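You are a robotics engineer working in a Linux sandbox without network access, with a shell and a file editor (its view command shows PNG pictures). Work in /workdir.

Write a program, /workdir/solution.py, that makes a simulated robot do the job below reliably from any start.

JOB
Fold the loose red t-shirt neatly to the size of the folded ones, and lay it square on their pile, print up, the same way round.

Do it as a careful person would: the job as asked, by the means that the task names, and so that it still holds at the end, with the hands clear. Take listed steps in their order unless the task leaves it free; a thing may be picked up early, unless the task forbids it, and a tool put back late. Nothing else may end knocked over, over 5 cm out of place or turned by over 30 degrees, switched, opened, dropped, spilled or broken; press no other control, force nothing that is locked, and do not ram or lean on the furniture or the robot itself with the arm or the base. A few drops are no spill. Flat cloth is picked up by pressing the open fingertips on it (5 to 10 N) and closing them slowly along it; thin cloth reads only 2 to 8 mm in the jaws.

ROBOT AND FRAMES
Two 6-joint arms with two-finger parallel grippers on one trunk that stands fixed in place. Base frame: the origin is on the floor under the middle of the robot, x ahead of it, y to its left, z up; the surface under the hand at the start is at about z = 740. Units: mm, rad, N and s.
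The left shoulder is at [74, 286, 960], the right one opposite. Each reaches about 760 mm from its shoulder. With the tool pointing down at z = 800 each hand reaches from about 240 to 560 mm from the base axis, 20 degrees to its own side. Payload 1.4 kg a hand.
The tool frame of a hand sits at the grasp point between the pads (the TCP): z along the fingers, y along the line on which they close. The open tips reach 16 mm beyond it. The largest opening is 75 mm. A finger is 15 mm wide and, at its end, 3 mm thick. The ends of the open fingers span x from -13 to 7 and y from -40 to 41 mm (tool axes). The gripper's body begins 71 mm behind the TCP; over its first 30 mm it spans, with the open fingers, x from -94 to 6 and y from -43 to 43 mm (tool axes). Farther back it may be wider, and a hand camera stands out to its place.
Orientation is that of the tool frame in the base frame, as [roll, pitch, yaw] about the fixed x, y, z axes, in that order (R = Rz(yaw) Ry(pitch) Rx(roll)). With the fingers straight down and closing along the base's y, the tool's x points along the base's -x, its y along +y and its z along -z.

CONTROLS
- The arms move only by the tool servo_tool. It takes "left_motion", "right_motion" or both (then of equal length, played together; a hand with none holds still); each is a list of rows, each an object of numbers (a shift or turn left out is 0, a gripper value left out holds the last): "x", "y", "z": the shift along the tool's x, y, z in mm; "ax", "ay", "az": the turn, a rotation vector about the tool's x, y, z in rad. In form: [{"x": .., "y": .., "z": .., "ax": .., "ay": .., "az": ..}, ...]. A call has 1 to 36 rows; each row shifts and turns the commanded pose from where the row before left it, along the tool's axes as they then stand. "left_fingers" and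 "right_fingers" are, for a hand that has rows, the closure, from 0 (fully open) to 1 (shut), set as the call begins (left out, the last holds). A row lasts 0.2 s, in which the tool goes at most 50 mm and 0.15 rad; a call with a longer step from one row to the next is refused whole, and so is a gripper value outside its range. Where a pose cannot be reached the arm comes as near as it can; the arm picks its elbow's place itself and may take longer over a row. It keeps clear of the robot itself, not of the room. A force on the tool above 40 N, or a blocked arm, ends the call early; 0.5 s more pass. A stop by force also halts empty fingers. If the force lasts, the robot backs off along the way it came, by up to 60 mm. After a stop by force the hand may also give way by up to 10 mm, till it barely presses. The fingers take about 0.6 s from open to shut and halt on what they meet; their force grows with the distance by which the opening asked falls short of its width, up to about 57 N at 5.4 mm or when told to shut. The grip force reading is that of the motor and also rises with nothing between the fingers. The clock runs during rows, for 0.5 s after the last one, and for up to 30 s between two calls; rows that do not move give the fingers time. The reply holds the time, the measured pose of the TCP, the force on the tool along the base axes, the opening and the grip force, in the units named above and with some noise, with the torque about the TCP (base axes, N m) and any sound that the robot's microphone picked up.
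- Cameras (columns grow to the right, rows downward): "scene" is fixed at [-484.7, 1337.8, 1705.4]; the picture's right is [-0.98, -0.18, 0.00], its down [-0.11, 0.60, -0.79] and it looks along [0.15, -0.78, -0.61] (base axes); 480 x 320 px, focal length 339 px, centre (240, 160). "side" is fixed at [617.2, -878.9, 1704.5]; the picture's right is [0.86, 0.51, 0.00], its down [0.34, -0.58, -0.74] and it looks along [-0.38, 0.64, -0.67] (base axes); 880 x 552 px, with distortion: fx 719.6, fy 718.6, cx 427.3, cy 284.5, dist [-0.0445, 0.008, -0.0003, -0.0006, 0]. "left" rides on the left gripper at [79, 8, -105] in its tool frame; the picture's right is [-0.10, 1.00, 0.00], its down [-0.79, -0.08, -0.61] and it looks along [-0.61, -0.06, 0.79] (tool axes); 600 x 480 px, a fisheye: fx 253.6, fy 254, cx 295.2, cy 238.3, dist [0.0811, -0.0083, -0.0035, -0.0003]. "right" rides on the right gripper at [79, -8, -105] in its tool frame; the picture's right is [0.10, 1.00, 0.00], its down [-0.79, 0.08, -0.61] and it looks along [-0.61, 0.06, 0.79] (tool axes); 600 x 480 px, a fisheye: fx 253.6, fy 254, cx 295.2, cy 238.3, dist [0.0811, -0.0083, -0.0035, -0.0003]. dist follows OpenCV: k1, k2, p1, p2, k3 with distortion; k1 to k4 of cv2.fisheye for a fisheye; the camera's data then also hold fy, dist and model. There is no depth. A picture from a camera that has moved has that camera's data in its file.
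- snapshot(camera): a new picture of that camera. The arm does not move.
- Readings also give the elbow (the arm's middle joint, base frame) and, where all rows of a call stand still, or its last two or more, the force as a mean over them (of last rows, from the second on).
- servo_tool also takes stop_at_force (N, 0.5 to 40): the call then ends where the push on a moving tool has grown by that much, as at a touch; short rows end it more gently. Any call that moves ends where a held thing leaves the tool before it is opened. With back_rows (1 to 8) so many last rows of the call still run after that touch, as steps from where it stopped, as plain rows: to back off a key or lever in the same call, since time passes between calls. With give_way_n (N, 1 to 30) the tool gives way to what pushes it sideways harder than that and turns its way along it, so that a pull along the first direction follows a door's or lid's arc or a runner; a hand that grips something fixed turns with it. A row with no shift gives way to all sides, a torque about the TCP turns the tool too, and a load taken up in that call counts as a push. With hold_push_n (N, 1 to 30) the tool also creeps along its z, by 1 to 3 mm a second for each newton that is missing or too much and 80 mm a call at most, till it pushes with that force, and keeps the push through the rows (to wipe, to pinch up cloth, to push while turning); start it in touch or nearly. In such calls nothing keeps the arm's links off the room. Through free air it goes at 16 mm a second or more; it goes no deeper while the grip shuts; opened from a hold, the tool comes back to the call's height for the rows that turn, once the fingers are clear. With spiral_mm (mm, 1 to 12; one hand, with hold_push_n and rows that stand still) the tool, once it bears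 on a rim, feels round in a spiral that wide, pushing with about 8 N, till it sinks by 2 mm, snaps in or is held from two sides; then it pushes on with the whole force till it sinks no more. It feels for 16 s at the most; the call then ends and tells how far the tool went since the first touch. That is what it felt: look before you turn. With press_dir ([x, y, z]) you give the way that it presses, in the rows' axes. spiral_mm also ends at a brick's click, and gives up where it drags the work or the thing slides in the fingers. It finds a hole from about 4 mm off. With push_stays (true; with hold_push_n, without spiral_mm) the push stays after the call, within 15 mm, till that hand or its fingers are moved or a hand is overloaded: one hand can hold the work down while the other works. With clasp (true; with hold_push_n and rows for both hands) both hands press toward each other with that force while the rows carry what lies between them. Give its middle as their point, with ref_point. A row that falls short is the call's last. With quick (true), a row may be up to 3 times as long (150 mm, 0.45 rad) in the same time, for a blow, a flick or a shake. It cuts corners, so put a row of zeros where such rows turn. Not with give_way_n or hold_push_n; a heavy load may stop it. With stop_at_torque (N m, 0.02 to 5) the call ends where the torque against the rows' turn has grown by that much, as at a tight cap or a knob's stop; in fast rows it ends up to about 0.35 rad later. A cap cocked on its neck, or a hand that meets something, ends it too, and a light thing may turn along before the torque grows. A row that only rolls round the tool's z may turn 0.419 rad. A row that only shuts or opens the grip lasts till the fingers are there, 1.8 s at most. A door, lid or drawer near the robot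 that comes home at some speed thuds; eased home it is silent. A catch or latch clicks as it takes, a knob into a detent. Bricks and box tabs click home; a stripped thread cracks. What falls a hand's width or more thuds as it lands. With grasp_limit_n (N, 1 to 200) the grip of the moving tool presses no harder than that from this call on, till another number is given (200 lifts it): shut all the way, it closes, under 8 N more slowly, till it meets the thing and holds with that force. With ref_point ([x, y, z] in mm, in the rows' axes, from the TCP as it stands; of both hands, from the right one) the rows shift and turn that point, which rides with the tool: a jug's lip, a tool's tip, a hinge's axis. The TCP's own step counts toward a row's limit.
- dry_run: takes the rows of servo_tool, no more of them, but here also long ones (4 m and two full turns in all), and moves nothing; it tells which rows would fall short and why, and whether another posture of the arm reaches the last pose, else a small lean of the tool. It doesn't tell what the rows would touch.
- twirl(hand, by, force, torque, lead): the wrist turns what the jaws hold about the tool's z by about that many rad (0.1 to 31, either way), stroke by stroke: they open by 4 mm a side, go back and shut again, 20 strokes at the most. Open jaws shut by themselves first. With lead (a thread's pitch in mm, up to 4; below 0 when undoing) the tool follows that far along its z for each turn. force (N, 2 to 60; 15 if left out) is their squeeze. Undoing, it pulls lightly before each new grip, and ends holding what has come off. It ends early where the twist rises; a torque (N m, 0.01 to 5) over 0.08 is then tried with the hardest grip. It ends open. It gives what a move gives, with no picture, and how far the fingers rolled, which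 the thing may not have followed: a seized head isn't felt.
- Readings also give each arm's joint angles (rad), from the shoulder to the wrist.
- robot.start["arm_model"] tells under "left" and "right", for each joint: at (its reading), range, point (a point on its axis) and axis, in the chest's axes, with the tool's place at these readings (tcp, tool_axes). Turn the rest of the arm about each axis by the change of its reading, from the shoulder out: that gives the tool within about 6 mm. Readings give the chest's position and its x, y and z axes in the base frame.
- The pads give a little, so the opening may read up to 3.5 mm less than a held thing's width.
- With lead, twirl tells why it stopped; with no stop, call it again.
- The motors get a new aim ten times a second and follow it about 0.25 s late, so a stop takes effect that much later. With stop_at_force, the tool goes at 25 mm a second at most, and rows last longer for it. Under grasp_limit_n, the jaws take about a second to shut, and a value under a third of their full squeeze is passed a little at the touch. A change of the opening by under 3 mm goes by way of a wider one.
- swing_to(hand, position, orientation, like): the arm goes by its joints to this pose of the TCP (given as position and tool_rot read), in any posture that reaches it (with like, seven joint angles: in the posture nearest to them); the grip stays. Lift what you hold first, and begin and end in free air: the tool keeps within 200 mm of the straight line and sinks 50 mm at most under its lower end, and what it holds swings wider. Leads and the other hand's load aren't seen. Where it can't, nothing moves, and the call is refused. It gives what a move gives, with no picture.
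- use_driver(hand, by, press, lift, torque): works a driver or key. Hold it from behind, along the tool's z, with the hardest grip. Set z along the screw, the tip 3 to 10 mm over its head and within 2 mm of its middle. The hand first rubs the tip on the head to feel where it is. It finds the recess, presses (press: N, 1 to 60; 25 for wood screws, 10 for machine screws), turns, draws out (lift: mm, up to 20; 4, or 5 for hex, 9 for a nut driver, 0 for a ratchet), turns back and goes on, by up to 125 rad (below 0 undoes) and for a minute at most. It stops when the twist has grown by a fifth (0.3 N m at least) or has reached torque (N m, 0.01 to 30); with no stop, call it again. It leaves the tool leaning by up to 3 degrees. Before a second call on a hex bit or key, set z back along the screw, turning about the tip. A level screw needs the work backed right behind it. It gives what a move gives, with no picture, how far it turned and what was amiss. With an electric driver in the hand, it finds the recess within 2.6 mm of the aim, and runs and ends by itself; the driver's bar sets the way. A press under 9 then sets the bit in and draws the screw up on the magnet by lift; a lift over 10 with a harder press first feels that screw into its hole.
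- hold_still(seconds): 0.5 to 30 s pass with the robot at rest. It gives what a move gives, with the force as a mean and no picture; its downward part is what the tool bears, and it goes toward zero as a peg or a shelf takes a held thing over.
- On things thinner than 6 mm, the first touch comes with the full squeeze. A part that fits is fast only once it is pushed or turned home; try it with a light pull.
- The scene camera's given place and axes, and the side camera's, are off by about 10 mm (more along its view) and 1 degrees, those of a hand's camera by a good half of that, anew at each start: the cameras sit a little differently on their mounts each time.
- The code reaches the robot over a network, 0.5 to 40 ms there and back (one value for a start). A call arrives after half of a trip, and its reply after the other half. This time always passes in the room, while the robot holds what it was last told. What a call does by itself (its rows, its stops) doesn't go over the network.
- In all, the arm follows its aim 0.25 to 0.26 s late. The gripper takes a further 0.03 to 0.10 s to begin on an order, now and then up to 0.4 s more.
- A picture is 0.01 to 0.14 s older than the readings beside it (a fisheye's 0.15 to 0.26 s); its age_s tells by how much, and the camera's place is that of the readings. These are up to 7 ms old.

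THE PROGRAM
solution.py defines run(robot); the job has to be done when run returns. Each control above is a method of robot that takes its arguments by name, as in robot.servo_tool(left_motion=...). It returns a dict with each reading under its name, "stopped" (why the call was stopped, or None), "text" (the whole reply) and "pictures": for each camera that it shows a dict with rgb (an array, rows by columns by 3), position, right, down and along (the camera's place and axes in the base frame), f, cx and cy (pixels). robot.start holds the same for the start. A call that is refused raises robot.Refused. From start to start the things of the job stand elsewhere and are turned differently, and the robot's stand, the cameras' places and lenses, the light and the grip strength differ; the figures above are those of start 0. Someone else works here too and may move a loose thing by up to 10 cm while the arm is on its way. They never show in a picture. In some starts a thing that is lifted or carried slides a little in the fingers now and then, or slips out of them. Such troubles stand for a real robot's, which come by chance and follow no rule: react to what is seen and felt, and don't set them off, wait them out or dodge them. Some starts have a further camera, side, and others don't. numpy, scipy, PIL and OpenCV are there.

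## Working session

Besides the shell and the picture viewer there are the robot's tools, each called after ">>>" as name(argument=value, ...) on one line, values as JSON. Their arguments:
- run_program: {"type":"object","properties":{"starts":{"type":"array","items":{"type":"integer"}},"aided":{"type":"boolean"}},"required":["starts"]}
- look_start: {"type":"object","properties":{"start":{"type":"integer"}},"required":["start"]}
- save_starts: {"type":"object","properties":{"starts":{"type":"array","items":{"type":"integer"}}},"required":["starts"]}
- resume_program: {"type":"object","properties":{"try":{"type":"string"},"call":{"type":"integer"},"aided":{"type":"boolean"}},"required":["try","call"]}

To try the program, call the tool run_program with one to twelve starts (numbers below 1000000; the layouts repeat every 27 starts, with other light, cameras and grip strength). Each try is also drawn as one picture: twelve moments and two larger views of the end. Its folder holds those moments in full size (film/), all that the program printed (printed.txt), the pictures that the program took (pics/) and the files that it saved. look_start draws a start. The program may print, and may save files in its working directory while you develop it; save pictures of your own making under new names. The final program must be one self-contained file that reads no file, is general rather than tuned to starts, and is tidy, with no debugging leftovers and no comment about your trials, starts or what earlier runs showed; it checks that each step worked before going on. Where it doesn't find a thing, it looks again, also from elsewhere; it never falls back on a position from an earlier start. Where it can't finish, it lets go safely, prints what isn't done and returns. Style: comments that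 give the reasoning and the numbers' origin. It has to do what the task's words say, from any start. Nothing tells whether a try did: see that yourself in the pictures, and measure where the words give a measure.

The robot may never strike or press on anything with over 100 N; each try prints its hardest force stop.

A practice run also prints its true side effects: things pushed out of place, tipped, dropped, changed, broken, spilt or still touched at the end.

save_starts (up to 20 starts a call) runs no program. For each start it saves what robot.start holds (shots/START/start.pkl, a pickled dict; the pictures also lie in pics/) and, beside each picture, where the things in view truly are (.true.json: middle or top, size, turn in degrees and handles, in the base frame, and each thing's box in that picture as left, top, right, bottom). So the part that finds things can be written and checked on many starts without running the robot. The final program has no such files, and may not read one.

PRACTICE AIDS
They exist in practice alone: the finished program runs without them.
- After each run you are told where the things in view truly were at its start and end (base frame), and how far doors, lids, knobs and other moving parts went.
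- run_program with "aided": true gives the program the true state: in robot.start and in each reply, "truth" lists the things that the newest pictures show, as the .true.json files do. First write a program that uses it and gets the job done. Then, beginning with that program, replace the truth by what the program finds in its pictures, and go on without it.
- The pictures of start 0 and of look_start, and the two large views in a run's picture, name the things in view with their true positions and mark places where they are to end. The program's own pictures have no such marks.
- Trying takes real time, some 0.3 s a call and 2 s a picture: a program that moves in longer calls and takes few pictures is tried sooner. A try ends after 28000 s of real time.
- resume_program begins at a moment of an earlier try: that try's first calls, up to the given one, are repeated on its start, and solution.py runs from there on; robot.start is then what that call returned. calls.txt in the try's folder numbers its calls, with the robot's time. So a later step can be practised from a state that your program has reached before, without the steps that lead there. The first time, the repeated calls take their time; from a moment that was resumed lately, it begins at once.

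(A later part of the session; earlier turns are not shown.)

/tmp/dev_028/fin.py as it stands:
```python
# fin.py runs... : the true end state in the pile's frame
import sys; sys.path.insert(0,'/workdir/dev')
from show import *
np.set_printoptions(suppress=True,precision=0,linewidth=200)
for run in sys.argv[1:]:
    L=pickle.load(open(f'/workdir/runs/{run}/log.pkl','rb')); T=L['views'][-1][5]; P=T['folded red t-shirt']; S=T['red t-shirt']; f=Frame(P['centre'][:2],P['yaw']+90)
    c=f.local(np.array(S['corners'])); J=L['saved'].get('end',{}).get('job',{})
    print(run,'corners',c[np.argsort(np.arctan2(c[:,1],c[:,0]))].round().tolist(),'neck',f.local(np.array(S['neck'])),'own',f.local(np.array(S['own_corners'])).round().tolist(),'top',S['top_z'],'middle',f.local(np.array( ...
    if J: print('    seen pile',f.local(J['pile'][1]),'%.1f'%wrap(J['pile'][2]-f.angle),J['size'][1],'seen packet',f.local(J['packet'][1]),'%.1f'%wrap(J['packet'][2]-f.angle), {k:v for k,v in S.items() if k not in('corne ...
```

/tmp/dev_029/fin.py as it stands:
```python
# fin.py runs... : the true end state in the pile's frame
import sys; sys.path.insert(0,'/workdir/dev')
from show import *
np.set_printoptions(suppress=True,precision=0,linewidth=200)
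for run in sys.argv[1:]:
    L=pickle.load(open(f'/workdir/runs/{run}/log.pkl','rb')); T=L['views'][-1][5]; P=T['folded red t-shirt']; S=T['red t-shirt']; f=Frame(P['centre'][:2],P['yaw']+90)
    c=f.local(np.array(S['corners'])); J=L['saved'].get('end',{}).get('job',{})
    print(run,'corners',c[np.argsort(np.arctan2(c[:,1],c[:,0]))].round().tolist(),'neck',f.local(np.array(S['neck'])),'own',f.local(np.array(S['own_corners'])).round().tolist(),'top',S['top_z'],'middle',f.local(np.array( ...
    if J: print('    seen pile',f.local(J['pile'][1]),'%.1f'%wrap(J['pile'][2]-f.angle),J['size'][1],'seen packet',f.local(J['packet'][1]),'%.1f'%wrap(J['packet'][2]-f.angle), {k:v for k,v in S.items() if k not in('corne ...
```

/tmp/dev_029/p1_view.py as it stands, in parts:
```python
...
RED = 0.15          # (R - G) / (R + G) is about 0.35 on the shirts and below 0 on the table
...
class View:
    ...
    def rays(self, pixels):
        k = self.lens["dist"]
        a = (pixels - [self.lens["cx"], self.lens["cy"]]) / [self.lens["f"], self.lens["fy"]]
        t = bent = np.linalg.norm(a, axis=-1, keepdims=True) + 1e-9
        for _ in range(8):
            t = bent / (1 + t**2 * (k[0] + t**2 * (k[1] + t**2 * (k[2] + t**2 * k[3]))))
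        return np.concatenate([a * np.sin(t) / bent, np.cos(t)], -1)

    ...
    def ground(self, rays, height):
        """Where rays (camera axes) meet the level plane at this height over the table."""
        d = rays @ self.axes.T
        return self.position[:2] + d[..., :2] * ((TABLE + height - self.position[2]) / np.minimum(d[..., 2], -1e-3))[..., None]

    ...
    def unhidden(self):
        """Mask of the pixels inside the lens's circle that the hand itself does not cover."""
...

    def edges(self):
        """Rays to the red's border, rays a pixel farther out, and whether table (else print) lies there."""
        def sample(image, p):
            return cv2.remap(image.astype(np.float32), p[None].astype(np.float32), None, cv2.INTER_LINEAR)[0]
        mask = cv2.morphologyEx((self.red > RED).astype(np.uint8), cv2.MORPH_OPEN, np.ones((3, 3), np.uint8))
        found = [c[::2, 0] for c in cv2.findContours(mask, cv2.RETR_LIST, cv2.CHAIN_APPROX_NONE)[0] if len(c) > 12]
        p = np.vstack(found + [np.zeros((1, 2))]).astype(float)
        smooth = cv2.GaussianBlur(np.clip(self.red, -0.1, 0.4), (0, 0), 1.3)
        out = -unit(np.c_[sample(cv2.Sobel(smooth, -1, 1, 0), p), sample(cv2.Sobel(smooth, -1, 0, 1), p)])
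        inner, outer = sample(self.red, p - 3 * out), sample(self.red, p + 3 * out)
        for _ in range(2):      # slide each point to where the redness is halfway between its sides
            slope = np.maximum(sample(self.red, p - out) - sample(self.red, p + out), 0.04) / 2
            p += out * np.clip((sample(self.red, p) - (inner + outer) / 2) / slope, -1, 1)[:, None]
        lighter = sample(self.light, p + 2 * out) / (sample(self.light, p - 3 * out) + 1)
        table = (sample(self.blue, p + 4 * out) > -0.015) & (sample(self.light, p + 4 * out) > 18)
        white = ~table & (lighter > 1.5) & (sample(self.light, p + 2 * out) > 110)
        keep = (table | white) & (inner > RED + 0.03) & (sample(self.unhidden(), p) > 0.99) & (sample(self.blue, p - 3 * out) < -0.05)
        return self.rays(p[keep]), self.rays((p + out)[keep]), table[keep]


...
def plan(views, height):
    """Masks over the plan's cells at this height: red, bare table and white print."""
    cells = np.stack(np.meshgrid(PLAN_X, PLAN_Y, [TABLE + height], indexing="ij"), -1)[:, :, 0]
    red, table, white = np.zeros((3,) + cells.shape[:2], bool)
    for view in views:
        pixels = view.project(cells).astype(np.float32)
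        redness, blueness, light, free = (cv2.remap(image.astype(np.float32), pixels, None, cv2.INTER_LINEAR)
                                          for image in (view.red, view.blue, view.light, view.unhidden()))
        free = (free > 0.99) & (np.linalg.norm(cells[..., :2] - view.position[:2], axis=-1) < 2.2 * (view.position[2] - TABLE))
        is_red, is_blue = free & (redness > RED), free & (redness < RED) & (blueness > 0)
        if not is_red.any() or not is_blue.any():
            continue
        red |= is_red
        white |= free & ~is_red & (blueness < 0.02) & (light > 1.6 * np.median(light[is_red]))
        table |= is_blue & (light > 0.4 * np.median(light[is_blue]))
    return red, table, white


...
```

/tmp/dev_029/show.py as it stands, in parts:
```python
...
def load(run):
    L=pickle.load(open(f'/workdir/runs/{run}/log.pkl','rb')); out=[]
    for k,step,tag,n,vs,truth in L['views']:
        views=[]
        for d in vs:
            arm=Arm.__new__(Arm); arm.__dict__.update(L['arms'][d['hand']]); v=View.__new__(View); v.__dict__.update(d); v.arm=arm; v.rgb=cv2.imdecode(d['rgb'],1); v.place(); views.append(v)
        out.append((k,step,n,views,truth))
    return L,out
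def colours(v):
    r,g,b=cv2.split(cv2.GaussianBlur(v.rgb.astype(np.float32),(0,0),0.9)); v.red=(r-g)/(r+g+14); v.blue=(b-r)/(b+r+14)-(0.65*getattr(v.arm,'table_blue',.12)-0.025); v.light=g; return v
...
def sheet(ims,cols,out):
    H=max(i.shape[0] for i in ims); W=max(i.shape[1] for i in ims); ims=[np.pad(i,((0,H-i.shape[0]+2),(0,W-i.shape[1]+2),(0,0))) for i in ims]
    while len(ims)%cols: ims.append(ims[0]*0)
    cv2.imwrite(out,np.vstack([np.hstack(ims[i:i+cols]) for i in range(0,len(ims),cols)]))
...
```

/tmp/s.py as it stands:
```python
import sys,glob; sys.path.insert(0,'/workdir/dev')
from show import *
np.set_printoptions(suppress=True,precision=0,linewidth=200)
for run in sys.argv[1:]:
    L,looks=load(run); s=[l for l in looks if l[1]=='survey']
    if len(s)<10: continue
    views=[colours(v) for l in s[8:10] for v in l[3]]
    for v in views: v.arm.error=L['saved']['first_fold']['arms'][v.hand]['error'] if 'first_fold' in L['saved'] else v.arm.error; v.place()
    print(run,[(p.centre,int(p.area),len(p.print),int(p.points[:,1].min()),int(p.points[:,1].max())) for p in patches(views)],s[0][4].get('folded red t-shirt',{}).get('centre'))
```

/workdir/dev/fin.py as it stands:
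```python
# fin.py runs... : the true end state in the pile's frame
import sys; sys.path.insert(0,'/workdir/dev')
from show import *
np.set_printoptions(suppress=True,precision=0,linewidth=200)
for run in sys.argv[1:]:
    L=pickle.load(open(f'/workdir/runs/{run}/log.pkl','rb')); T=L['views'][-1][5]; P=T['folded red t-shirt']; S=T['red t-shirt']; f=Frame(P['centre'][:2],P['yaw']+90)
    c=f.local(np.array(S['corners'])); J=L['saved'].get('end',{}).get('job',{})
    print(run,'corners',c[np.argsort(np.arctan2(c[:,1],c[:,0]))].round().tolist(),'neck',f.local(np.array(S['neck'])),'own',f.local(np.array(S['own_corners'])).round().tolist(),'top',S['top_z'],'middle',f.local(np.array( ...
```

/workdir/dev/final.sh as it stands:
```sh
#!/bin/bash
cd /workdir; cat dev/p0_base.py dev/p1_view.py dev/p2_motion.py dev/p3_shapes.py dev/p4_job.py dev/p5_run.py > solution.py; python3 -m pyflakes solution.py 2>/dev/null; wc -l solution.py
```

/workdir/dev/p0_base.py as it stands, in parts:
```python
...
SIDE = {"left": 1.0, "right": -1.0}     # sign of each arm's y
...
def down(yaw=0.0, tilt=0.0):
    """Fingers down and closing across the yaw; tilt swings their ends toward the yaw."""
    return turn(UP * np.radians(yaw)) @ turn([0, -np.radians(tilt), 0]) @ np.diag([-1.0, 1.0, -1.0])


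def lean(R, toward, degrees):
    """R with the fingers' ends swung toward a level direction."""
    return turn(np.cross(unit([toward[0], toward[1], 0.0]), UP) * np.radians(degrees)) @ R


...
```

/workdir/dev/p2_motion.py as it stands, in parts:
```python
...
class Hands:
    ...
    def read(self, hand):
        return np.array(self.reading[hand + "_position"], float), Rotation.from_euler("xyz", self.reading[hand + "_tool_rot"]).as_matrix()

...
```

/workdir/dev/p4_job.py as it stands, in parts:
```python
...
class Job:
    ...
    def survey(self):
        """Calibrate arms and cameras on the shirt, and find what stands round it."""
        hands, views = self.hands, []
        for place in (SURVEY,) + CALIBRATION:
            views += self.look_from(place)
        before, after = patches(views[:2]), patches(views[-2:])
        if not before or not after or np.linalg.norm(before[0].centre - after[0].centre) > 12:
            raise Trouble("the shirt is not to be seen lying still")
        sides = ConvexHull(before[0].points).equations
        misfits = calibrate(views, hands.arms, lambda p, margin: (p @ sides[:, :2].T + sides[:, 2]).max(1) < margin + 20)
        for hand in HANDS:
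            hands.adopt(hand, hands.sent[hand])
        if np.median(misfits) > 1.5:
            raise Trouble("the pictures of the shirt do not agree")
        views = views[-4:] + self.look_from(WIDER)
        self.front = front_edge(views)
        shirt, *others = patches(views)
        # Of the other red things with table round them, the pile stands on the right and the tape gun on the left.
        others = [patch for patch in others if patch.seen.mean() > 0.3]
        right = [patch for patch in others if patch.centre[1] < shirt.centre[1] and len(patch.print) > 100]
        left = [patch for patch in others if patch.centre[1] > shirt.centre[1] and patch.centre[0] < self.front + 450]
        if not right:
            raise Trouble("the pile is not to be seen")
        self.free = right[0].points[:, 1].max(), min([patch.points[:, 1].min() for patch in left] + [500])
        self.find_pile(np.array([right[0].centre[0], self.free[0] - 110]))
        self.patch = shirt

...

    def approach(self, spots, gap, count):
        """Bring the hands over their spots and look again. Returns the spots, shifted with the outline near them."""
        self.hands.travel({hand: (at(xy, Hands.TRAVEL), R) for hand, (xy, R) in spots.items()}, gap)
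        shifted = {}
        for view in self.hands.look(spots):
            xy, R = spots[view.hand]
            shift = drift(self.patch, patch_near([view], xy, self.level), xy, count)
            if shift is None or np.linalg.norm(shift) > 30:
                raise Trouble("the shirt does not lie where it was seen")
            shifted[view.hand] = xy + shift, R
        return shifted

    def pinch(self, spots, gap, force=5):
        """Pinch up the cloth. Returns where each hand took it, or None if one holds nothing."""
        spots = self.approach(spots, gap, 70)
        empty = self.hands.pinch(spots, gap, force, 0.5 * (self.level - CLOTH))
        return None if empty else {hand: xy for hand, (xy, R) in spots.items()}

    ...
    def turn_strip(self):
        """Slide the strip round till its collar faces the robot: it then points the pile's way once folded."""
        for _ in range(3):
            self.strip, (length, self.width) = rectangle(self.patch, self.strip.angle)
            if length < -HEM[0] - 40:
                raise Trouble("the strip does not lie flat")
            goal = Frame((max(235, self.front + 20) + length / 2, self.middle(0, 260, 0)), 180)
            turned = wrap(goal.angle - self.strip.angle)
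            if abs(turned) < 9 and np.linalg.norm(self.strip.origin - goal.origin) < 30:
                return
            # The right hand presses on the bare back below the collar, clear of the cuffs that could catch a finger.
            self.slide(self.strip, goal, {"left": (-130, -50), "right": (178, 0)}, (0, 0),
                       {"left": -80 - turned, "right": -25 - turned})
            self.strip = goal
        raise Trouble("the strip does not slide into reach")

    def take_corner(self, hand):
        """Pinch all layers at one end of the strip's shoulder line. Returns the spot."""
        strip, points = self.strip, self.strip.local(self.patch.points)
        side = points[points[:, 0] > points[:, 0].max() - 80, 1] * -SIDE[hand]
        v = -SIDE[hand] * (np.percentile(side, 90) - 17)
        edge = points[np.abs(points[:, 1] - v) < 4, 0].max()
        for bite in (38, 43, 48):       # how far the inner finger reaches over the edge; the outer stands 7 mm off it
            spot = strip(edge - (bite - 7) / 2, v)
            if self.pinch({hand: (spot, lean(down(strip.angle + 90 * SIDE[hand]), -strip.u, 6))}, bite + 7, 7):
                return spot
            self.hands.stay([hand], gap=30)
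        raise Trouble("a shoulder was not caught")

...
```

```bash
cd /workdir; for r in runs/03[013]*; do echo "$r: $(sed -n '/== cross_fold/,/== put_on/p' $r/trace.txt | grep -E 'drift@' | tail -n +3 | sed 's/.*drift@approach//' | tr '\n' '|')"; done; sed -n '/== cross_fold/,/== put_on/p' runs/033_start51/trace.txt | cut -c1-200; python3 dev/fin.py $(ls runs | grep -E '^03(0_start27|1_start(29|35|45|46)|3_start(28|30|32|34|38|51))')
```

```text
runs/030_start27:  [270.7  80. ] [-6.3 -6.1]| [266.7 -76.8] [-13.2  12. ]|
runs/030_start29: 
runs/030_start46: 
runs/031_start29:  [275.3  63.9] [-6.9 -7.7]| [272.1 -93.7] [-8.6 19.1]|
runs/031_start35:  [268.1 108.9] [-3.7 -4.1]| [266.9 -45.3] [-13.4  14.4]|
runs/031_start38: 
runs/031_start40:  [251.5  47.3] [-4.2 -7.5]| [267.  -63.5] [-19.2  10.4]| [249.   52.1] [-0.5 -8.3]| [257.5 -60.7] None| [237.3  58.8] [-5.3 -9.7]|
runs/031_start45:  [274.7  72.3] [-5.3 -5.3]| [270.2 -87.1] [-11.8  14.8]|
runs/031_start46:  [269.6  98.7] [-2.9 -3. ]| [268.7 -64.8] [-6.6 13.3]|
runs/033_start28:  [268.4  76.1] [-6.5 -6. ]| [266.2 -79.3] [-14.2  23.3]|
runs/033_start30:  [268.4 103.2] [-7.4 -4.1]| [262.8 -52.2] [-3.9 13.8]|
runs/033_start32:  [259.2  71.1] [-5.  -3.5]| [265.6 -85. ] [ 6.5 12.2]|
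runs/033_start34:  [266.6  72.9] [-5.8 -7. ]| [266.4 -74.7] [10.2 19.4]|
runs/033_start38:  [296.2 100.3] [-5.  -5.3]| [299.7 -55.3] [-14.1  23. ]|
runs/033_start39: 
runs/033_start40:  [263.3  88.3] [ -5.  -11.7]| [270. -59.] [-13.3  17.8]| [260.   97.2] [ -2.5 -11. ]| [259.  -46.6] [-6.2  8.6]| [251.9 101.5] [ -3.5 -11.4]| [256.2 -44.6] [-8.  11.7]|
runs/033_start44:  [268.5  95.9] [ -3.3 -11.4]| [261.  -60.7] [-17.7  26.8]| [263.8  96.9] [ 1.7 -9.4]| [252.5 -51.8] [-4.4 16.8]| [259.1 101.1] [ 1.6 -8.6]| [248.5 -52.6] [-9.7 19.7]|
runs/033_start51:  [299.5  80.2] [-7.7 -5.5]| [298.3 -68.2] [-4.5 12.8]|
== cross_fold after call 103
    rectangle@turn_strip  [568.   6.] -90.4 [438.3 179.7]
104 t=127.8 r=1040 cross_fold.turn_strip.slide.approach.travel | l n8 [520 136  82] off[1 0 7] F[-3  0  1] g16.0 | r n8 [ 566 -173   81] off[-1 -1  6] F[ 0  0 -1] g16.0 
    drift@approach [519.1 136.5] [-0.9 -7.3]
    drift@approach [ 566.8 -171.9] [-1.9  3.6]
107 t=129.6 r=1046 cross_fold.turn_strip.slide.touch.travel | l n2 [518 136  31] off[-1  0  8] F[0 0 0] g16.0 | r n2 [ 563 -174   28] off[-3 -2  5] F[-3 -1  0] g16.0 
108 t=130.5 r=1047 cross_fold.turn_strip.slide.touch.settle | l n1 [519 136  23] off[-1 -1  9] F[0 0 0] g16.0 | r n1 [ 568 -173   17] off[-2 -3  0] F[ 4  1 -2] g16.0 
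109 t=132.7 r=1066 cross_fold.turn_strip.slide.touch.stay.stay | l n8 [523 135   5] off[  3  -2 -10] F[-2  0  1] g16.0 | r n8 [ 572 -170    5] off[  2   0 -12] F[-2  0  2] g16.0 
110 t=134.0 r=1093 cross_fold.turn_strip.slide.wipe | l n4 [537 142   4] off[ -5  -5 -10] F[-5  1  4] g16.0 | r n4 [ 514 -163    4] off[ 19  -1 -13] F[4 0 5] g15.6 
111 t=136.2 r=1123 cross_fold.turn_strip.slide.wipe | l n7 [593 135   8] off[-3  1 -6] F[-3  2  3] g16.0 | r n7 [ 387 -107    4] off[ 18   1 -13] F[3 0 6] g15.6 
112 t=138.4 r=1162 cross_fold.turn_strip.slide.wipe | l n8 [627  59  11] off[ 7  3 -3] F[-5  2  3] g16.0 | r n8 [302   7   6] off[ 12   1 -11] F[ 0 -2  3] g16.0 
113 t=139.3 r=1173 cross_fold.turn_strip.slide.lift_off | l n2 [621  60  20] off[  0   4 -16] F[ 0 -1 -1] g16.0 | r n2 [292  -1  24] off[ 2 -7 -6] F[ 0  0 -1] g16.0 
114 t=142.2 r=1178 cross_fold.turn_strip.slide.see.look_from.travel | l n11 [382 214 299] off[ 2 -7 -1] F[0 0 0] g16.0 | r n11 [ 378 -213  301] off[-2  7  1] F[0 0 0] g16.0 
    rectangle@turn_strip  [499.  14.] 182.5 [447.3 181.1]
117 t=144.7 r=1183 cross_fold.take_corner.pinch.approach.travel | l n7 [301  74  83] off[ 2 -6  8] F[0 0 0] g44.8 
    drift@approach [299.5  80.2] [-7.7 -5.5]
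119 t=146.3 r=1187 cross_fold.take_corner.pinch.pinch.touch.travel | l n2 [294  67  29] off[ 3 -7  8] F[0 0 0] g44.8 
120 t=147.1 r=1190 cross_fold.take_corner.pinch.pinch.touch.settle | l n1 [290  74  19] off[ 1 -8  9] F[-1  1  1] g44.8 
121 t=149.2 r=1210 cross_fold.take_corner.pinch.pinch.touch.stay.stay | l n8 [291  73   2] off[ 2 -8 -9] F[-2 -1  6] g44.8 
122 t=152.6 r=1250 cross_fold.take_corner.pinch.pinch.stay.stay | l n1 [302  73   1] off[11 -9 -9] F[0 0 9] g1.9 
123 t=153.4 r=1261 cross_fold.take_corner.pinch.pinch.lift_off | l n1 [296  78   5] off[ 6 -4 -8] F[1 0 0] g1.9 
124 t=155.1 r=1285 cross_fold | l n6 [299  79  16] off[-1 -2  0] F[ 0 -1  0] g1.9 
125 t=157.2 r=1306 cross_fold.take_corner.pinch.approach.travel | r n7 [296 -63  82] off[-2  5  7] F[-1 -2  0] g44.8 
    drift@approach [298.3 -68.2] [-4.5 12.8]
127 t=158.7 r=1323 cross_fold.take_corner.pinch.pinch.touch.travel | r n2 [296 -43  31] off[ 2 12 11] F[-1  0  0] g44.8 
128 t=159.4 r=1329 cross_fold.take_corner.pinch.pinch.touch.settle | r n1 [292 -52  17] off[ 0 14  9] F[1 0 0] g44.8 
129 t=160.2 r=1336 cross_fold.take_corner.pinch.pinch.touch.settle | r n1 [292 -56  15] off[-1 12  7] F[1 1 0] g44.8 
130 t=162.3 r=1355 cross_fold.take_corner.pinch.pinch.touch.stay.stay | r n8 [295 -56   7] off[ 2 13 -2] F[-1 -1  7] g44.8 
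131 t=165.2 r=1411 cross_fold.take_corner.pinch.pinch.stay.stay | r n1 [308 -54   7] off[14 14 -1] F[0 1 8] g4.2 
132 t=166.0 r=1426 cross_fold.take_corner.pinch.pinch.lift_off | r n1 [303 -59  13] off[ 9 10 -6] F[ 0 -1  2] g4.2 
133 t=167.4 r=1466 cross_fold | l n4 [301  78  38] off[-3 -5 -2] F[ 1 -1  0] g1.9 | r n4 [300 -66  38] off[-3  5 -2] F[ 1  3 -1] g3.8 
134 t=170.3 r=1541 cross_fold | l n10 [576  87  70] off[-5 -8  8] F[ 0 -1  0] g1.9 | r n10 [584 -54  68] off[-9  4  6] F[-1  1  0] g3.8 
135 t=172.2 r=1580 cross_fold | l n6 [643  94  33] off[ -2 -11  10] F[-5  0  0] g1.9 | r n6 [653 -49  32] off[-11  11   7] F[-4  1  2] g3.8 
136 t=173.6 r=1608 cross_fold.stay.stay | l n1 [642  90  35] off[ -3 -16  12] F[1 0 1] g25.8 | r n1 [657 -59  29] off[-7  1  5] F[-3  0  0] g25.8 
137 t=174.8 r=1625 cross_fold | l n3 [672 106  17] off[-4 -2  9] F[-2  0  1] g25.8 | r n3 [687 -58  20] off[-7  1  9] F[ 2  0 -1] g25.8 
138 t=177.9 r=1643 cross_fold.see.look_from.travel | l n11 [378 215 296] off[-2 -5 -4] F[1 0 1] g25.8 | r n11 [ 374 -222  292] off[-6 -2 -7] F[0 0 0] g25.8 
    packet_in@cross_fold  [600.  10.] 7.3 [222.2 199.8]
    side picture, call 141
    {'level': 20.0, 'shirt': ([598.0, -201.0], -88.9), 'strip': ([499.0, 14.0], 182.5), 'width': 181.1, 'pile': ([442.0, -364.0], 16.5), 'size': [213.9, 180.8], 'free': [-253.0, 449.0], 'front': 248.0
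    TRUTH ('own_corners', [[692.0, 42.0, 751.0], [702.0, 7.0, 757.0], [595.0, 83.0, 767.0], [538.0, -10.0, 752.0]]) ('neck', [679.0, 29.0, 751.0]) ('top_z', 793.0) ('corners', [[489.0, 90.0, 759.0], [
== put_on_pile after call 141
030_start27 corners [[-100.0, -93.0], [85.0, -104.0], [103.0, 77.0], [-101.0, 76.0]] neck [89. -3.] own [[98.0, 8.0], [90.0, -28.0], [29.0, 44.0], [43.0, -39.0]] top 814.0 middle [-6. -8.]
031_start29 corners [[-103.0, -97.0], [104.0, -96.0], [105.0, 97.0], [-110.0, 83.0]] neck [73. -4.] own [[104.0, 51.0], [91.0, -29.0], [11.0, 48.0], [-56.0, -7.0]] top 824.0 middle [-18.  -5.]
031_start35 corners [[-97.0, -102.0], [104.0, -100.0], [105.0, 78.0], [-102.0, 68.0]] neck [ 91. -17.] own [[104.0, 18.0], [100.0, -37.0], [27.0, 34.0], [26.0, -62.0]] top 815.0 middle [ -7. -17.]
031_start45 corners [[-105.0, -89.0], [99.0, -103.0], [119.0, 80.0], [-87.0, 96.0]] neck [ 86. -17.] own [[111.0, 23.0], [94.0, -39.0], [28.0, 40.0], [9.0, -41.0]] top 819.0 middle [-7. -6.]
031_start46 corners [[-102.0, -91.0], [84.0, -125.0], [115.0, 67.0], [-82.0, 90.0]] neck [104. -38.] own [[106.0, 11.0], [95.0, -48.0], [42.0, 27.0], [33.0, -55.0]] top 814.0 middle [  2. -16.]
033_start28 corners [[-101.0, -82.0], [91.0, -113.0], [128.0, 73.0], [-83.0, 95.0]] neck [104. -17.] own [[121.0, 29.0], [95.0, -49.0], [44.0, 42.0], [-47.0, 4.0]] top 818.0 middle [-1. -5.]
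033_start30 corners [[-101.0, -84.0], [107.0, -104.0], [130.0, 73.0], [-87.0, 92.0]] neck [ 84. -18.] own [[123.0, 17.0], [112.0, -49.0], [23.0, 45.0], [-51.0, -3.0]] top 822.0 middle [-6. -4.]
033_start32 corners [[-97.0, -91.0], [83.0, -96.0], [87.0, 96.0], [-105.0, 86.0]] neck [95. -0.] own [[84.0, 31.0], [83.0, -12.0], [32.0, 39.0], [31.0, -34.0]] top 819.0 middle [-9. -0.]
033_start34 corners [[-97.0, -86.0], [107.0, -79.0], [101.0, 102.0], [-114.0, 92.0]] neck [85. 18.] own [[103.0, 46.0], [106.0, -20.0], [11.0, 60.0], [-62.0, -1.0]] top 821.0 middle [-16.   8.]
033_start38 corners [[-63.0, -68.0], [123.0, -67.0], [126.0, 117.0], [-72.0, 110.0]] neck [125.  34.] own [[126.0, 64.0], [131.0, 12.0], [53.0, 84.0], [62.0, -7.0]] top 816.0 middle [24. 28.]
033_start51 corners [[-103.0, -75.0], [97.0, -66.0], [91.0, 108.0], [-112.0, 103.0]] neck [78. 22.] own [[88.0, 39.0], [95.0, -1.0], [-5.0, 85.0], [-74.0, -1.0]] top 830.0 middle [-22.  20.]
```

```bash
cd /workdir; python3 - <<'E'
import re
def sub(f,a,b,n=1):
    s=open(f).read(); assert s.count(a)==n,(f,a,s.count(a)); open(f,'w').write(s.replace(a,b))
J='dev/p4_job.py'; V='dev/p1_view.py'
sub(J,'''    def approach(self, spots, gap, count):
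        """Bring the hands over their spots and look again. Returns the spots, shifted with the outline near them."""''',
'''    def approach(self, spots, gap, count, only=None):
        """Bring the hands over their spots and look again.

        Returns the spots, shifted with the outline near them, or only along a given direction."""''')
sub(J,'np.linalg.norm(shift) > 30:','np.linalg.norm(shift) > 40:')
sub(J,'shifted[view.hand] = xy + shift, R','shifted[view.hand] = xy + (shift if only is None else only * (shift @ only)), R')
sub(J,'def pinch(self, spots, gap, force=5):','def pinch(self, spots, gap, force=5, only=None):')
sub(J,'spots = self.approach(spots, gap, 70)','spots = self.approach(spots, gap, 70, only)')
sub(J,'max(235, self.front + 20) + length / 2','max(258, self.front + 20) + length / 2')
sub(J,'''        for bite in (38, 43, 48):       # how far the inner finger reaches over the edge; the outer stands 7 mm off it
            spot = strip(edge - (bite - 7) / 2, v)
            if self.pinch({hand: (spot, lean(down(strip.angle + 90 * SIDE[hand]), -strip.u, 6))}, bite + 7, 7):
''','''        # The left hand shades the end for the right one, whose close look therefore counts only sideways.
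        # Close looks find that end some 5 mm farther out than the overview does.
        only, more = (None, 0) if hand == "left" else (strip.v, 5)
        for bite in (38, 43, 48):       # how far the inner finger reaches over the edge; the outer stands 7 mm off it
            spot = strip(edge + more - (bite - 7) / 2, v)
            if self.pinch({hand: (spot, lean(down(strip.angle + 90 * SIDE[hand]), -strip.u, 6))}, bite + 7, 7, only):
''')
sub(J,'''        others = [patch for patch in others if patch.seen.mean() > 0.3]
        right = [patch for patch in others if patch.centre[1] < shirt.centre[1] and len(patch.print) > 100]
''','''        others = sorted((patch for patch in others if patch.seen.mean() > 0.2), key=lambda patch: -patch.seen.sum())
        right = [patch for patch in others if patch.centre[1] < shirt.centre[1]]
''')
sub(V,'''    def edges(self):''','''    def brown(self):
        """Mask of wood and card: reddish too, but (G - B) / (R - B) is 0.11 or more above that of the cloth."""
        r, g, b = cv2.split(cv2.GaussianBlur(self.rgb.astype(np.float32), (0, 0), 2))
        yellow = (g - b) / np.maximum(r - b, 10)
        reddish = cv2.erode((self.red > RED).astype(np.uint8), np.ones((5, 5), np.uint8)) > 0
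        brown = reddish & (yellow > np.percentile(np.r_[yellow[reddish], 1], 25) + 0.09)
        return cv2.dilate(cv2.erode(brown.astype(np.uint8), np.ones((7, 7), np.uint8)), np.ones((13, 13), np.uint8)) > 0

    def edges(self):''')
sub(V,'for image in (view.red, view.blue, view.light, view.unhidden()))','for image in (view.red, view.blue, view.light, view.unhidden() & ~view.brown()))')
E
cat > dev/tbrown.py <<'E'
import sys,glob; sys.path.insert(0,'/workdir/dev')
from show import *
ims=[]
for f in sorted(glob.glob('/workdir/runs/03[013]*/log.pkl')):
    run=f.split('/')[-2]; L,looks=load(run); out=[]
    for k,step,n,views,truth in looks:
        for v in views:
            colours(v); B=v.brown()&v.unhidden()
            if not B.any(): continue
            px=np.argwhere(B)[::7,::-1].astype(float); xy=v.ground(v.rays(px),10); bad=np.zeros(len(xy),bool)
            for name,r in(('red t-shirt',200),('folded red t-shirt',110)):
                if name in truth: bad|=np.linalg.norm(xy-truth[name]['centre'][:2],axis=1)<r
            if bad.sum()>3:
                out.append(f'{step[:6]}{k}{v.hand[0]}:{7*bad.sum()}')
                im=v.rgb[...,::-1].copy(); cv2.drawContours(im,cv2.findContours(B.astype(np.uint8),cv2.RETR_LIST,cv2.CHAIN_APPROX_NONE)[0],-1,(0,255,0),2); ims.append((bad.sum(),cv2.resize(im,None,fx=.5,fy=.5)))
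    print(run,out)
if ims: sheet([i for _,i in sorted(ims,key=lambda x:-x[0])[:12]],4,'/workdir/view/a.png')
E
python3 dev/tbrown.py; cat dev/tsurvey.py
```

```text
030_start27 []
030_start29 []
030_start46 []
031_start29 []
031_start35 ['survey3r:994', 'survey5r:119', 'first_19r:154']
031_start38 []
031_start40 []
031_start45 []
031_start46 []
033_start28 []
033_start30 []
033_start32 []
033_start34 []
033_start38 []
033_start39 []
033_start40 []
033_start44 []
033_start51 []
import sys,glob; sys.path.insert(0,'/workdir/dev')
from show import *
np.set_printoptions(suppress=True,precision=0)
for f in sorted(glob.glob('/workdir/runs/033*/log.pkl')):
    run=f.split('/')[-2]; L,looks=load(run); ls=[l for l in looks if l[1]=='survey']
    views=[colours(v) for l in ls[8:11] for v in l[3]]
    print(run,[(p.centre.round().tolist(),int(p.area/1000),len(p.print),round(p.seen.mean(),2)) for p in patches(views)])
```

View /workdir/view/a.png

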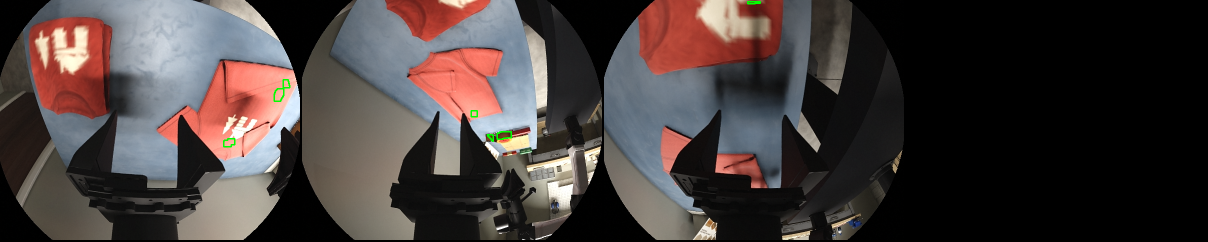

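```bash
cd /workdir; sed -i "s#runs/033\*#runs/03[013]*#; s#round(p.seen.mean(),2))#round(float(p.seen.mean()),2),int(p.seen.sum()),int(p.points[:,1].min()),int(p.points[:,1].max()))#" dev/tsurvey.py; python3 dev/tsurvey.py
```

```text
030_start27 [([430.0, -31.0], 118, 2569, 1.0, 482, -240, 140), ([414.0, -461.0], 39, 1240, 0.62, 236, -584, -345), ([272.0, 422.0], 13, 97, 0.84, 142, 353, 475)]
030_start29 [([476.0, -90.0], 119, 2116, 1.0, 479, -346, 162), ([412.0, -512.0], 34, 553, 0.63, 212, -626, -407), ([316.0, 347.0], 6, 86, 0.89, 172, 295, 410), ([470.0, 338.0], 6, 0, 0.23, 30, 285, 380)]
030_start46 [([485.0, 92.0], 123, 2014, 1.0, 484, -170, 341), ([473.0, -355.0], 42, 2735, 1.0, 262, -460, -243), ([319.0, 505.0], 7, 53, 0.71, 114, 453, 549)]
031_start29 [([476.0, -89.0], 119, 2146, 1.0, 477, -344, 162), ([413.0, -512.0], 34, 533, 0.63, 213, -626, -407), ([318.0, 346.0], 6, 92, 0.88, 170, 295, 409), ([470.0, 339.0], 6, 0, 0.19, 25, 283, 379)]
031_start35 [([443.0, 141.0], 122, 2124, 1.0, 493, -112, 362), ([360.0, -357.0], 51, 2394, 0.75, 326, -505, -229)]
031_start38 [([543.0, 51.0], 121, 2363, 1.0, 481, -208, 290), ([621.0, -691.0], 50, 0, 0.0, 0, -761, -555), ([595.0, -352.0], 41, 2999, 1.0, 263, -465, -233), ([379.0, 488.0], 4, 40, 0.82, 128, 451, 537)]
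031_start40 [([443.0, 69.0], 118, 2526, 1.0, 485, -156, 234), ([336.0, -362.0], 48, 2188, 0.75, 279, -534, -245), ([438.0, 495.0], 7, 0, 0.31, 54, 427, 548), ([279.0, 487.0], 4, 0, 0.47, 55, 455, 507)]
031_start45 [([483.0, 16.0], 120, 2379, 1.0, 483, -198, 187), ([492.0, -384.0], 42, 2901, 1.0, 267, -490, -275), ([308.0, 467.0], 10, 55, 0.75, 142, 401, 525), ([481.0, 449.0], 5, 0, 0.18, 24, 395, 492)]
031_start46 [([484.0, 92.0], 123, 2020, 1.0, 484, -170, 340), ([472.0, -356.0], 42, 2752, 1.0, 263, -462, -243), ([319.0, 504.0], 7, 39, 0.71, 116, 453, 549)]
033_start28 [([491.0, 25.0], 120, 2351, 1.0, 480, -212, 200), ([451.0, -423.0], 40, 3167, 1.0, 260, -527, -321), ([325.0, 462.0], 10, 46, 0.7, 161, 403, 519), ([495.0, 443.0], 10, 0, 0.46, 69, 377, 500)]
033_start30 [([481.0, 73.0], 119, 2374, 1.0, 476, -178, 338), ([443.0, -339.0], 38, 3053, 1.0, 256, -444, -237), ([493.0, 492.0], 8, 0, 0.28, 46, 425, 548), ([333.0, 497.0], 8, 85, 0.7, 121, 453, 539), ([761.0, -724.0], 5, 0, 0.0, 0, -761, -667)]
033_start32 [([509.0, 44.0], 119, 2089, 1.0, 479, -206, 248), ([465.0, -419.0], 40, 1978, 1.0, 263, -528, -305), ([314.0, 469.0], 10, 35, 0.7, 143, 405, 527), ([493.0, 443.0], 9, 0, 0.38, 57, 379, 495)]
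033_start34 [([385.0, -41.0], 119, 2352, 1.0, 480, -294, 192), ([412.0, -470.0], 39, 1614, 0.75, 236, -577, -371), ([269.0, 413.0], 12, 100, 0.87, 142, 347, 463)]
033_start38 [([543.0, 51.0], 121, 2388, 1.0, 481, -208, 290), ([620.0, -691.0], 50, 0, 0.0, 0, -761, -555), ([595.0, -353.0], 41, 3001, 1.0, 262, -466, -233), ([379.0, 487.0], 4, 33, 0.81, 127, 451, 537)]
033_start39 [([439.0, -61.0], 128, 1929, 1.0, 499, -326, 216), ([328.0, -474.0], 32, 0, 0.44, 120, -591, -389), ([278.0, 367.0], 14, 140, 0.74, 123, 297, 417), ([414.0, 479.0], 4, 0, 0.0, 0, 443, 510), ([420.0, 331.0], 4, 0, 0.14, 14, 281, 372)]
033_start40 [([442.0, 71.0], 117, 2554, 1.0, 485, -154, 235), ([336.0, -361.0], 48, 2103, 0.75, 280, -535, -243), ([438.0, 497.0], 7, 0, 0.31, 54, 433, 548), ([280.0, 489.0], 5, 0, 0.43, 54, 457, 509)]
033_start44 [([447.0, 39.0], 122, 2379, 1.0, 483, -222, 292), ([442.0, -348.0], 39, 2964, 1.0, 258, -456, -241), ([281.0, 499.0], 8, 54, 0.54, 80, 445, 531)]
033_start51 [([462.0, 83.0], 118, 2393, 1.0, 480, -164, 292), ([451.0, -367.0], 40, 2948, 1.0, 259, -478, -249), ([525.0, -645.0], 9, 0, 0.0, 0, -742, -571), ([531.0, 505.0], 7, 0, 0.0, 0, 459, 551)]
```

```bash
cd /workdir; cat > /tmp/t2.py <<'E'
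import sys,glob; sys.path.insert(0,'/workdir/dev')
from show import *
np.set_printoptions(suppress=True,precision=2)
L,looks=load('033_start38'); ims=[]
for l in [l for l in looks if l[1]=='inspect']+[l for l in looks if l[1]=='survey'][9:11]:
    v=colours(l[3][-1]); B=v.brown()
    r,g,b=cv2.split(cv2.GaussianBlur(v.rgb.astype(np.float32),(0,0),2)); y=(g-b)/np.maximum(r-b,10)
    red=v.red>RED; n,lab,st,_=cv2.connectedComponentsWithStats(cv2.erode(red.astype(np.uint8),np.ones((3,3),np.uint8)))
    for i in range(1,n):
        if st[i,4]>500: m=lab==i; print(l[0],st[i],'red',np.percentile(v.red[m],(10,50,90)),'y',np.percentile(y[m],(10,50,90)),'rgb',np.median(v.rgb[m],0),'B',B[m].mean())
    im=v.rgb[...,::-1].copy(); cv2.drawContours(im,cv2.findContours(B.astype(np.uint8),cv2.RETR_LIST,cv2.CHAIN_APPROX_NONE)[0],-1,(0,255,0),2);cv2.drawContours(im,cv2.findContours(red.astype(np.uint8),cv2.RETR_LIST,cv2.CHAIN_APPROX_NONE)[0],-1,(255,255,0),1); ims.append(cv2.resize(im,None,fx=.5,fy=.5,interpolation=cv2.INTER_AREA))
sheet(ims,4,'/workdir/view/a.png')
E
python3 /tmp/t2.py
```

```text
30 [  260     0   233   169 24872] red [0.37 0.43 0.46] y [0.08 0.09 0.11] rgb [125.  46.  38.] B 0.0
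30 [426 357  43  23 648] red [0.24 0.27 0.43] y [0.25 0.36 0.45] rgb [60. 32. 14.] B 0.904320987654321
31 [   90     0   250   357 30696] red [0.18 0.4  0.43] y [0.09 0.11 0.33] rgb [145.  57.  47.] B 0.27006776127182697
31 [  75  226   26  142 1663] red [0.18 0.2  0.23] y [0.41 0.48 0.5 ] rgb [87. 56. 27.] B 0.5255562236921226
31 [358 434  33  46 894] red [0.19 0.2  0.21] y [0.3  0.31 0.32] rgb [52. 33. 24.] B 0.9932885906040269
10 [ 114   25  133  116 6781] red [0.34 0.4  0.43] y [0.08 0.1  0.13] rgb [140.  56.  46.] B 0.0
10 [  246   108   180    98 11031] red [0.28 0.33 0.36] y [0.08 0.09 0.1 ] rgb [162.  78.  69.] B 0.0
10 [ 385  204   81   32 1010] red [0.24 0.31 0.51] y [-0.    0.3   0.43] rgb [61. 29. 14.] B 0.5108910891089109
11 [    0    53   204   420 47151] red [0.18 0.2  0.22] y [0.3  0.31 0.33] rgb [49. 30. 22.] B 0.0
11 [ 246   86  117   95 5045] red [0.34 0.39 0.42] y [0.08 0.1  0.13] rgb [153.  62.  52.] B 0.0
11 [ 365  109  181  104 9837] red [0.27 0.32 0.35] y [0.08 0.09 0.1 ] rgb [175.  87.  78.] B 0.0
11 [ 514  173   79   49 1168] red [0.24 0.32 0.52] y [-0.    0.29  0.44] rgb [67. 31. 16.] B 0.0
```

View /workdir/view/a.png

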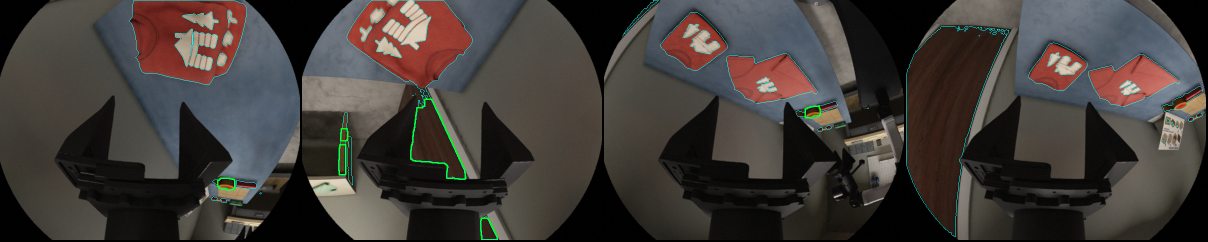

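```bash
cd /workdir; python3 - <<'E'
def sub(f,a,b,n=1):
    s=open(f).read(); assert s.count(a)==n,(f,a,s.count(a)); open(f,'w').write(s.replace(a,b))
J='dev/p4_job.py'; V='dev/p1_view.py'
sub(V,"np.percentile(np.r_[yellow[reddish], 1], 25) + 0.09","np.percentile(np.r_[yellow[reddish], 1], 10) + 0.12")
sub(V,"(G - B) / (R - B) is 0.11 or more above that of the cloth","(G - B) / (R - B) is about 0.3 on them and 0.1 on the cloth")
sub(J,"        self.free = right[0].points[:, 1].max(), min([patch.points[:, 1].min() for patch in left] + [500])\n",
"        # The gun's roll of tape stands out 20 mm beyond its red handle.\n        self.free = right[0].points[:, 1].max(), min([patch.points[:, 1].min() - 20 for patch in left] + [480])\n")
E
python3 dev/tbrown.py | grep -v '\[\]'; python3 dev/tsurvey.py | cut -c1-220; grep -n "middle(" dev/p4_job.py; sed -n '/== put_on/,$p' runs/033_start38/trace.txt | cut -c1-180; ls runs/033_start38 runs/033_start38/film
```

```text
031_start35 ['survey5r:77']
030_start27 [([430.0, -31.0], 118, 2569, 1.0, 482, -240, 140), ([414.0, -461.0], 39, 1240, 0.62, 236, -584, -345), ([272.0, 422.0], 13, 97, 0.84, 142, 353, 475)]
030_start29 [([476.0, -90.0], 119, 2116, 1.0, 479, -346, 162), ([412.0, -512.0], 34, 553, 0.63, 212, -626, -407), ([316.0, 347.0], 6, 86, 0.89, 173, 295, 410), ([470.0, 338.0], 6, 0, 0.22, 29, 285, 380)]
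030_start46 [([485.0, 92.0], 123, 2015, 1.0, 484, -170, 341), ([473.0, -355.0], 42, 2741, 1.0, 262, -460, -243), ([319.0, 505.0], 7, 58, 0.71, 114, 453, 549)]
031_start29 [([476.0, -89.0], 119, 2146, 1.0, 477, -344, 162), ([413.0, -512.0], 34, 533, 0.63, 213, -626, -407), ([318.0, 346.0], 6, 94, 0.88, 170, 295, 409), ([470.0, 339.0], 6, 0, 0.19, 25, 283, 379)]
031_start35 [([443.0, 141.0], 122, 2124, 1.0, 493, -112, 362), ([360.0, -357.0], 51, 2394, 0.75, 326, -505, -229)]
031_start38 [([543.0, 51.0], 121, 2194, 1.0, 481, -208, 290), ([595.0, -352.0], 41, 2997, 1.0, 263, -465, -233), ([379.0, 488.0], 4, 44, 0.81, 127, 451, 537)]
031_start40 [([443.0, 69.0], 118, 2526, 1.0, 485, -156, 234), ([336.0, -362.0], 48, 2188, 0.75, 279, -534, -245), ([437.0, 495.0], 7, 0, 0.31, 55, 427, 548), ([279.0, 487.0], 4, 0, 0.47, 55, 455, 507)]
031_start45 [([483.0, 16.0], 120, 2379, 1.0, 483, -198, 187), ([492.0, -384.0], 42, 2901, 1.0, 267, -490, -275), ([308.0, 467.0], 10, 56, 0.75, 142, 401, 525), ([482.0, 449.0], 5, 0, 0.18, 24, 395, 492)]
031_start46 [([484.0, 92.0], 123, 2021, 1.0, 484, -170, 340), ([472.0, -356.0], 42, 2754, 1.0, 263, -462, -243), ([319.0, 504.0], 7, 50, 0.7, 114, 453, 549)]
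033_start28 [([491.0, 25.0], 120, 2351, 1.0, 480, -212, 200), ([451.0, -423.0], 40, 3167, 1.0, 260, -527, -321), ([325.0, 462.0], 10, 48, 0.7, 161, 403, 519), ([495.0, 443.0], 10, 0, 0.46, 69, 377, 500)]
033_start30 [([481.0, 73.0], 119, 2374, 1.0, 476, -178, 338), ([443.0, -339.0], 38, 3053, 1.0, 256, -444, -237), ([493.0, 492.0], 8, 0, 0.28, 46, 425, 548), ([333.0, 497.0], 8, 85, 0.7, 121, 453, 539), ([761.0, -724.0], 
033_start32 [([509.0, 44.0], 119, 2089, 1.0, 479, -206, 248), ([465.0, -419.0], 40, 1978, 1.0, 263, -528, -305), ([314.0, 469.0], 10, 35, 0.7, 143, 405, 527), ([493.0, 443.0], 9, 0, 0.38, 57, 379, 495)]
033_start34 [([385.0, -41.0], 119, 2352, 1.0, 480, -294, 192), ([412.0, -470.0], 39, 1614, 0.75, 236, -577, -371), ([269.0, 413.0], 12, 100, 0.87, 142, 347, 463)]
033_start38 [([543.0, 51.0], 121, 2213, 1.0, 481, -208, 290), ([595.0, -353.0], 41, 3000, 1.0, 262, -466, -233), ([380.0, 487.0], 4, 34, 0.81, 127, 451, 537)]
033_start39 [([439.0, -61.0], 128, 1929, 1.0, 499, -326, 216), ([328.0, -474.0], 32, 0, 0.44, 120, -591, -389), ([278.0, 367.0], 14, 143, 0.74, 123, 297, 417), ([420.0, 329.0], 4, 0, 0.18, 17, 281, 372), ([414.0, 478.0],
033_start40 [([442.0, 71.0], 117, 2554, 1.0, 485, -154, 235), ([336.0, -361.0], 48, 2103, 0.75, 280, -535, -243), ([438.0, 498.0], 7, 0, 0.31, 56, 433, 552), ([280.0, 489.0], 5, 0, 0.43, 54, 457, 509)]
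033_start44 [([447.0, 39.0], 122, 2379, 1.0, 483, -222, 292), ([442.0, -348.0], 39, 2964, 1.0, 258, -456, -241), ([281.0, 499.0], 8, 54, 0.54, 80, 445, 531)]
033_start51 [([462.0, 83.0], 118, 2393, 1.0, 480, -164, 292), ([451.0, -367.0], 40, 2948, 1.0, 259, -478, -249), ([525.0, -645.0], 9, 0, 0.0, 0, -742, -571), ([531.0, 505.0], 7, 0, 0.0, 0, 459, 551)]
98:    def middle(self, wanted, right, left):
174:        shoulder = 515 + max(0, self.front - 200), self.middle(-190, 75, 500)
259:        y, near = self.middle(0, 260, 260), max(225, self.front + 15)
334:            goal = Frame((max(258, self.front + 20) + length / 2, self.middle(0, 260, 0)), 180)
== put_on_pile after call 142
143 t=178.4 r=1652 put_on_pile.find_pile.look_down.travel | r n7 [ 584 -331  255] off[-7 -1  0] F[-3  0 -2] g74.8 
145 t=183.0 r=1661 put_on_pile.find_pile.look_down.travel | r n18 [ 583 -369  258] off[-5 -4  3] F[-2  1  0] g74.8 
    packet_in@find_pile  [ 580. -348.] -14.5 [214.9 181.9]
    packet_in@put_on_pile  [609.  39.] 7.5 [223.9 204.8]
147 t=185.7 r=1667 put_on_pile.pinch.approach.travel | r n8 [514 -71  76] off[-7 -7  1] F[-1  0 -1] g46.8 
    drift@approach [521.2 -63.1] [-1.  14.8]
149 t=187.2 r=1671 put_on_pile.pinch.pinch.touch.travel | r n2 [520 -53  33] off[-1 -5  8] F[1 0 1] g46.8 
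150 t=187.9 r=1679 put_on_pile.pinch.pinch.touch.settle | r n1 [519 -49  20] off[-2 -5  6] F[ 0 -1  0] g46.8 
151 t=190.1 r=1720 put_on_pile.pinch.pinch.touch.stay.stay | r n8 [518 -48   7] off[-2 -4 -7] F[-4 -2  4] g46.9 
152 t=193.9 r=1802 put_on_pile.pinch.pinch.stay.stay | r n1 [532 -34   6] off[11  9 -8] F[-1 -1  5] g5.7 
153 t=194.7 r=1819 put_on_pile.pinch.pinch.lift_off | r n1 [528 -36   9] off[ 7  7 -8] F[1 0 2] g5.7 
154 t=195.8 r=1846 put_on_pile | r n3 [522 -41  58] off[ -8  -5 -14] F[2 0 0] g5.5 
155 t=203.9 r=2023 put_on_pile | r n36 [ 545 -411   94] off[ -5  -3 -11] F[ 2 -1 -1] g4.3 
156 t=205.4 r=2052 put_on_pile | r n5 [ 486 -396   59] off[-1 -6 -1] F[ 0 -1  0] g4.3 
157 t=206.1 r=2068 put_on_pile.settle | r n1 [ 486 -393   57] off[-3 -9 -4] F[ 2 -1  1] g4.3 
158 t=207.5 r=2100 put_on_pile.stay.stay | r n1 [ 485 -392   56] off[-3 -7 -5] F[ 2 -1  0] g36.3 
159 t=208.2 r=2111 put_on_pile | r n1 [ 462 -401   80] off[ -4  -4 -11] F[ 1 -1  0] g36.3 
    side picture, call 160
    {'level': 20.0, 'shirt': ([585.0, -182.0], -91.8), 'strip': ([493.0, 33.0], 183.5), 'width': 190.8, 'pile': ([580.0, -348.0], -14.5), 'size': [214.9, 181.9], 'free': [-235.0, 4
    TRUTH ('own_corners', [[701.0, -372.0, 782.0], [682.0, -421.0, 788.0], [645.0, -321.0, 798.0], [612.0, -406.0, 791.0]]) ('neck', [687.0, -399.0, 793.0]) ('top_z', 816.0) ('corn
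== inspect after call 160
161 t=212.2 r=2120 inspect.look_down.travel | r n17 [ 582 -336  251] off[-8 -5 -4] F[-3  0 -1] g75.0 
163 t=216.9 r=2129 inspect.look_down.travel | r n18 [ 583 -372  253] off[-4 -5 -2] F[-1  1  0] g75.0 
    packet_in@inspect  [ 679. -510.] -56.6 [590.6 240.5]
    TROUBLE the shirt measures 591 x 240 mm on a pile of 223 x 190 mm, is turned by -42 degrees and reaches 274 mm beyond the pile
165 t=218.3 r=2135 let_go.stay.stay | l n1 [376 221 296] off[-4  1 -4] F[0 0 1] g29.5 
166 t=221.5 r=2138 let_go.stay.stay | r n1 [ 580 -371  250] off[-7 -5 -5] F[2 0 1] g30.0 
167 t=222.4 r=2140 let_go | l n2 [377 291 298] off[-4  0 -2] F[1 0 0] g29.5 
168 t=223.4 r=2141 let_go | r n2 [ 578 -441  253] off[-8 -4 -1] F[1 0 1] g30.0 
    side picture, call 169
FAILED Trouble('the shirt measures 591 x 240 mm on a pile of 223 x 190 mm, is turned by -42 degrees and reaches 274 mm beyond the pile')
    result the shirt measures 591 x 240 mm on a pile of 223 x 190 mm, is turned by -42 degrees and reaches 274 mm beyond the pile
runs/033_start38:
calls.txt
film
film.png
log.pkl
pics
printed.txt
solution.py
trace.txt

runs/033_start38/film:
00_0s.png
01_19s.png
02_29s.png
03_49s.png
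04_65s.png
05_83s.png
06_99s.png
07_119s.png
08_144s.png
09_171s.png
10_194s.png
11_223s.png
```

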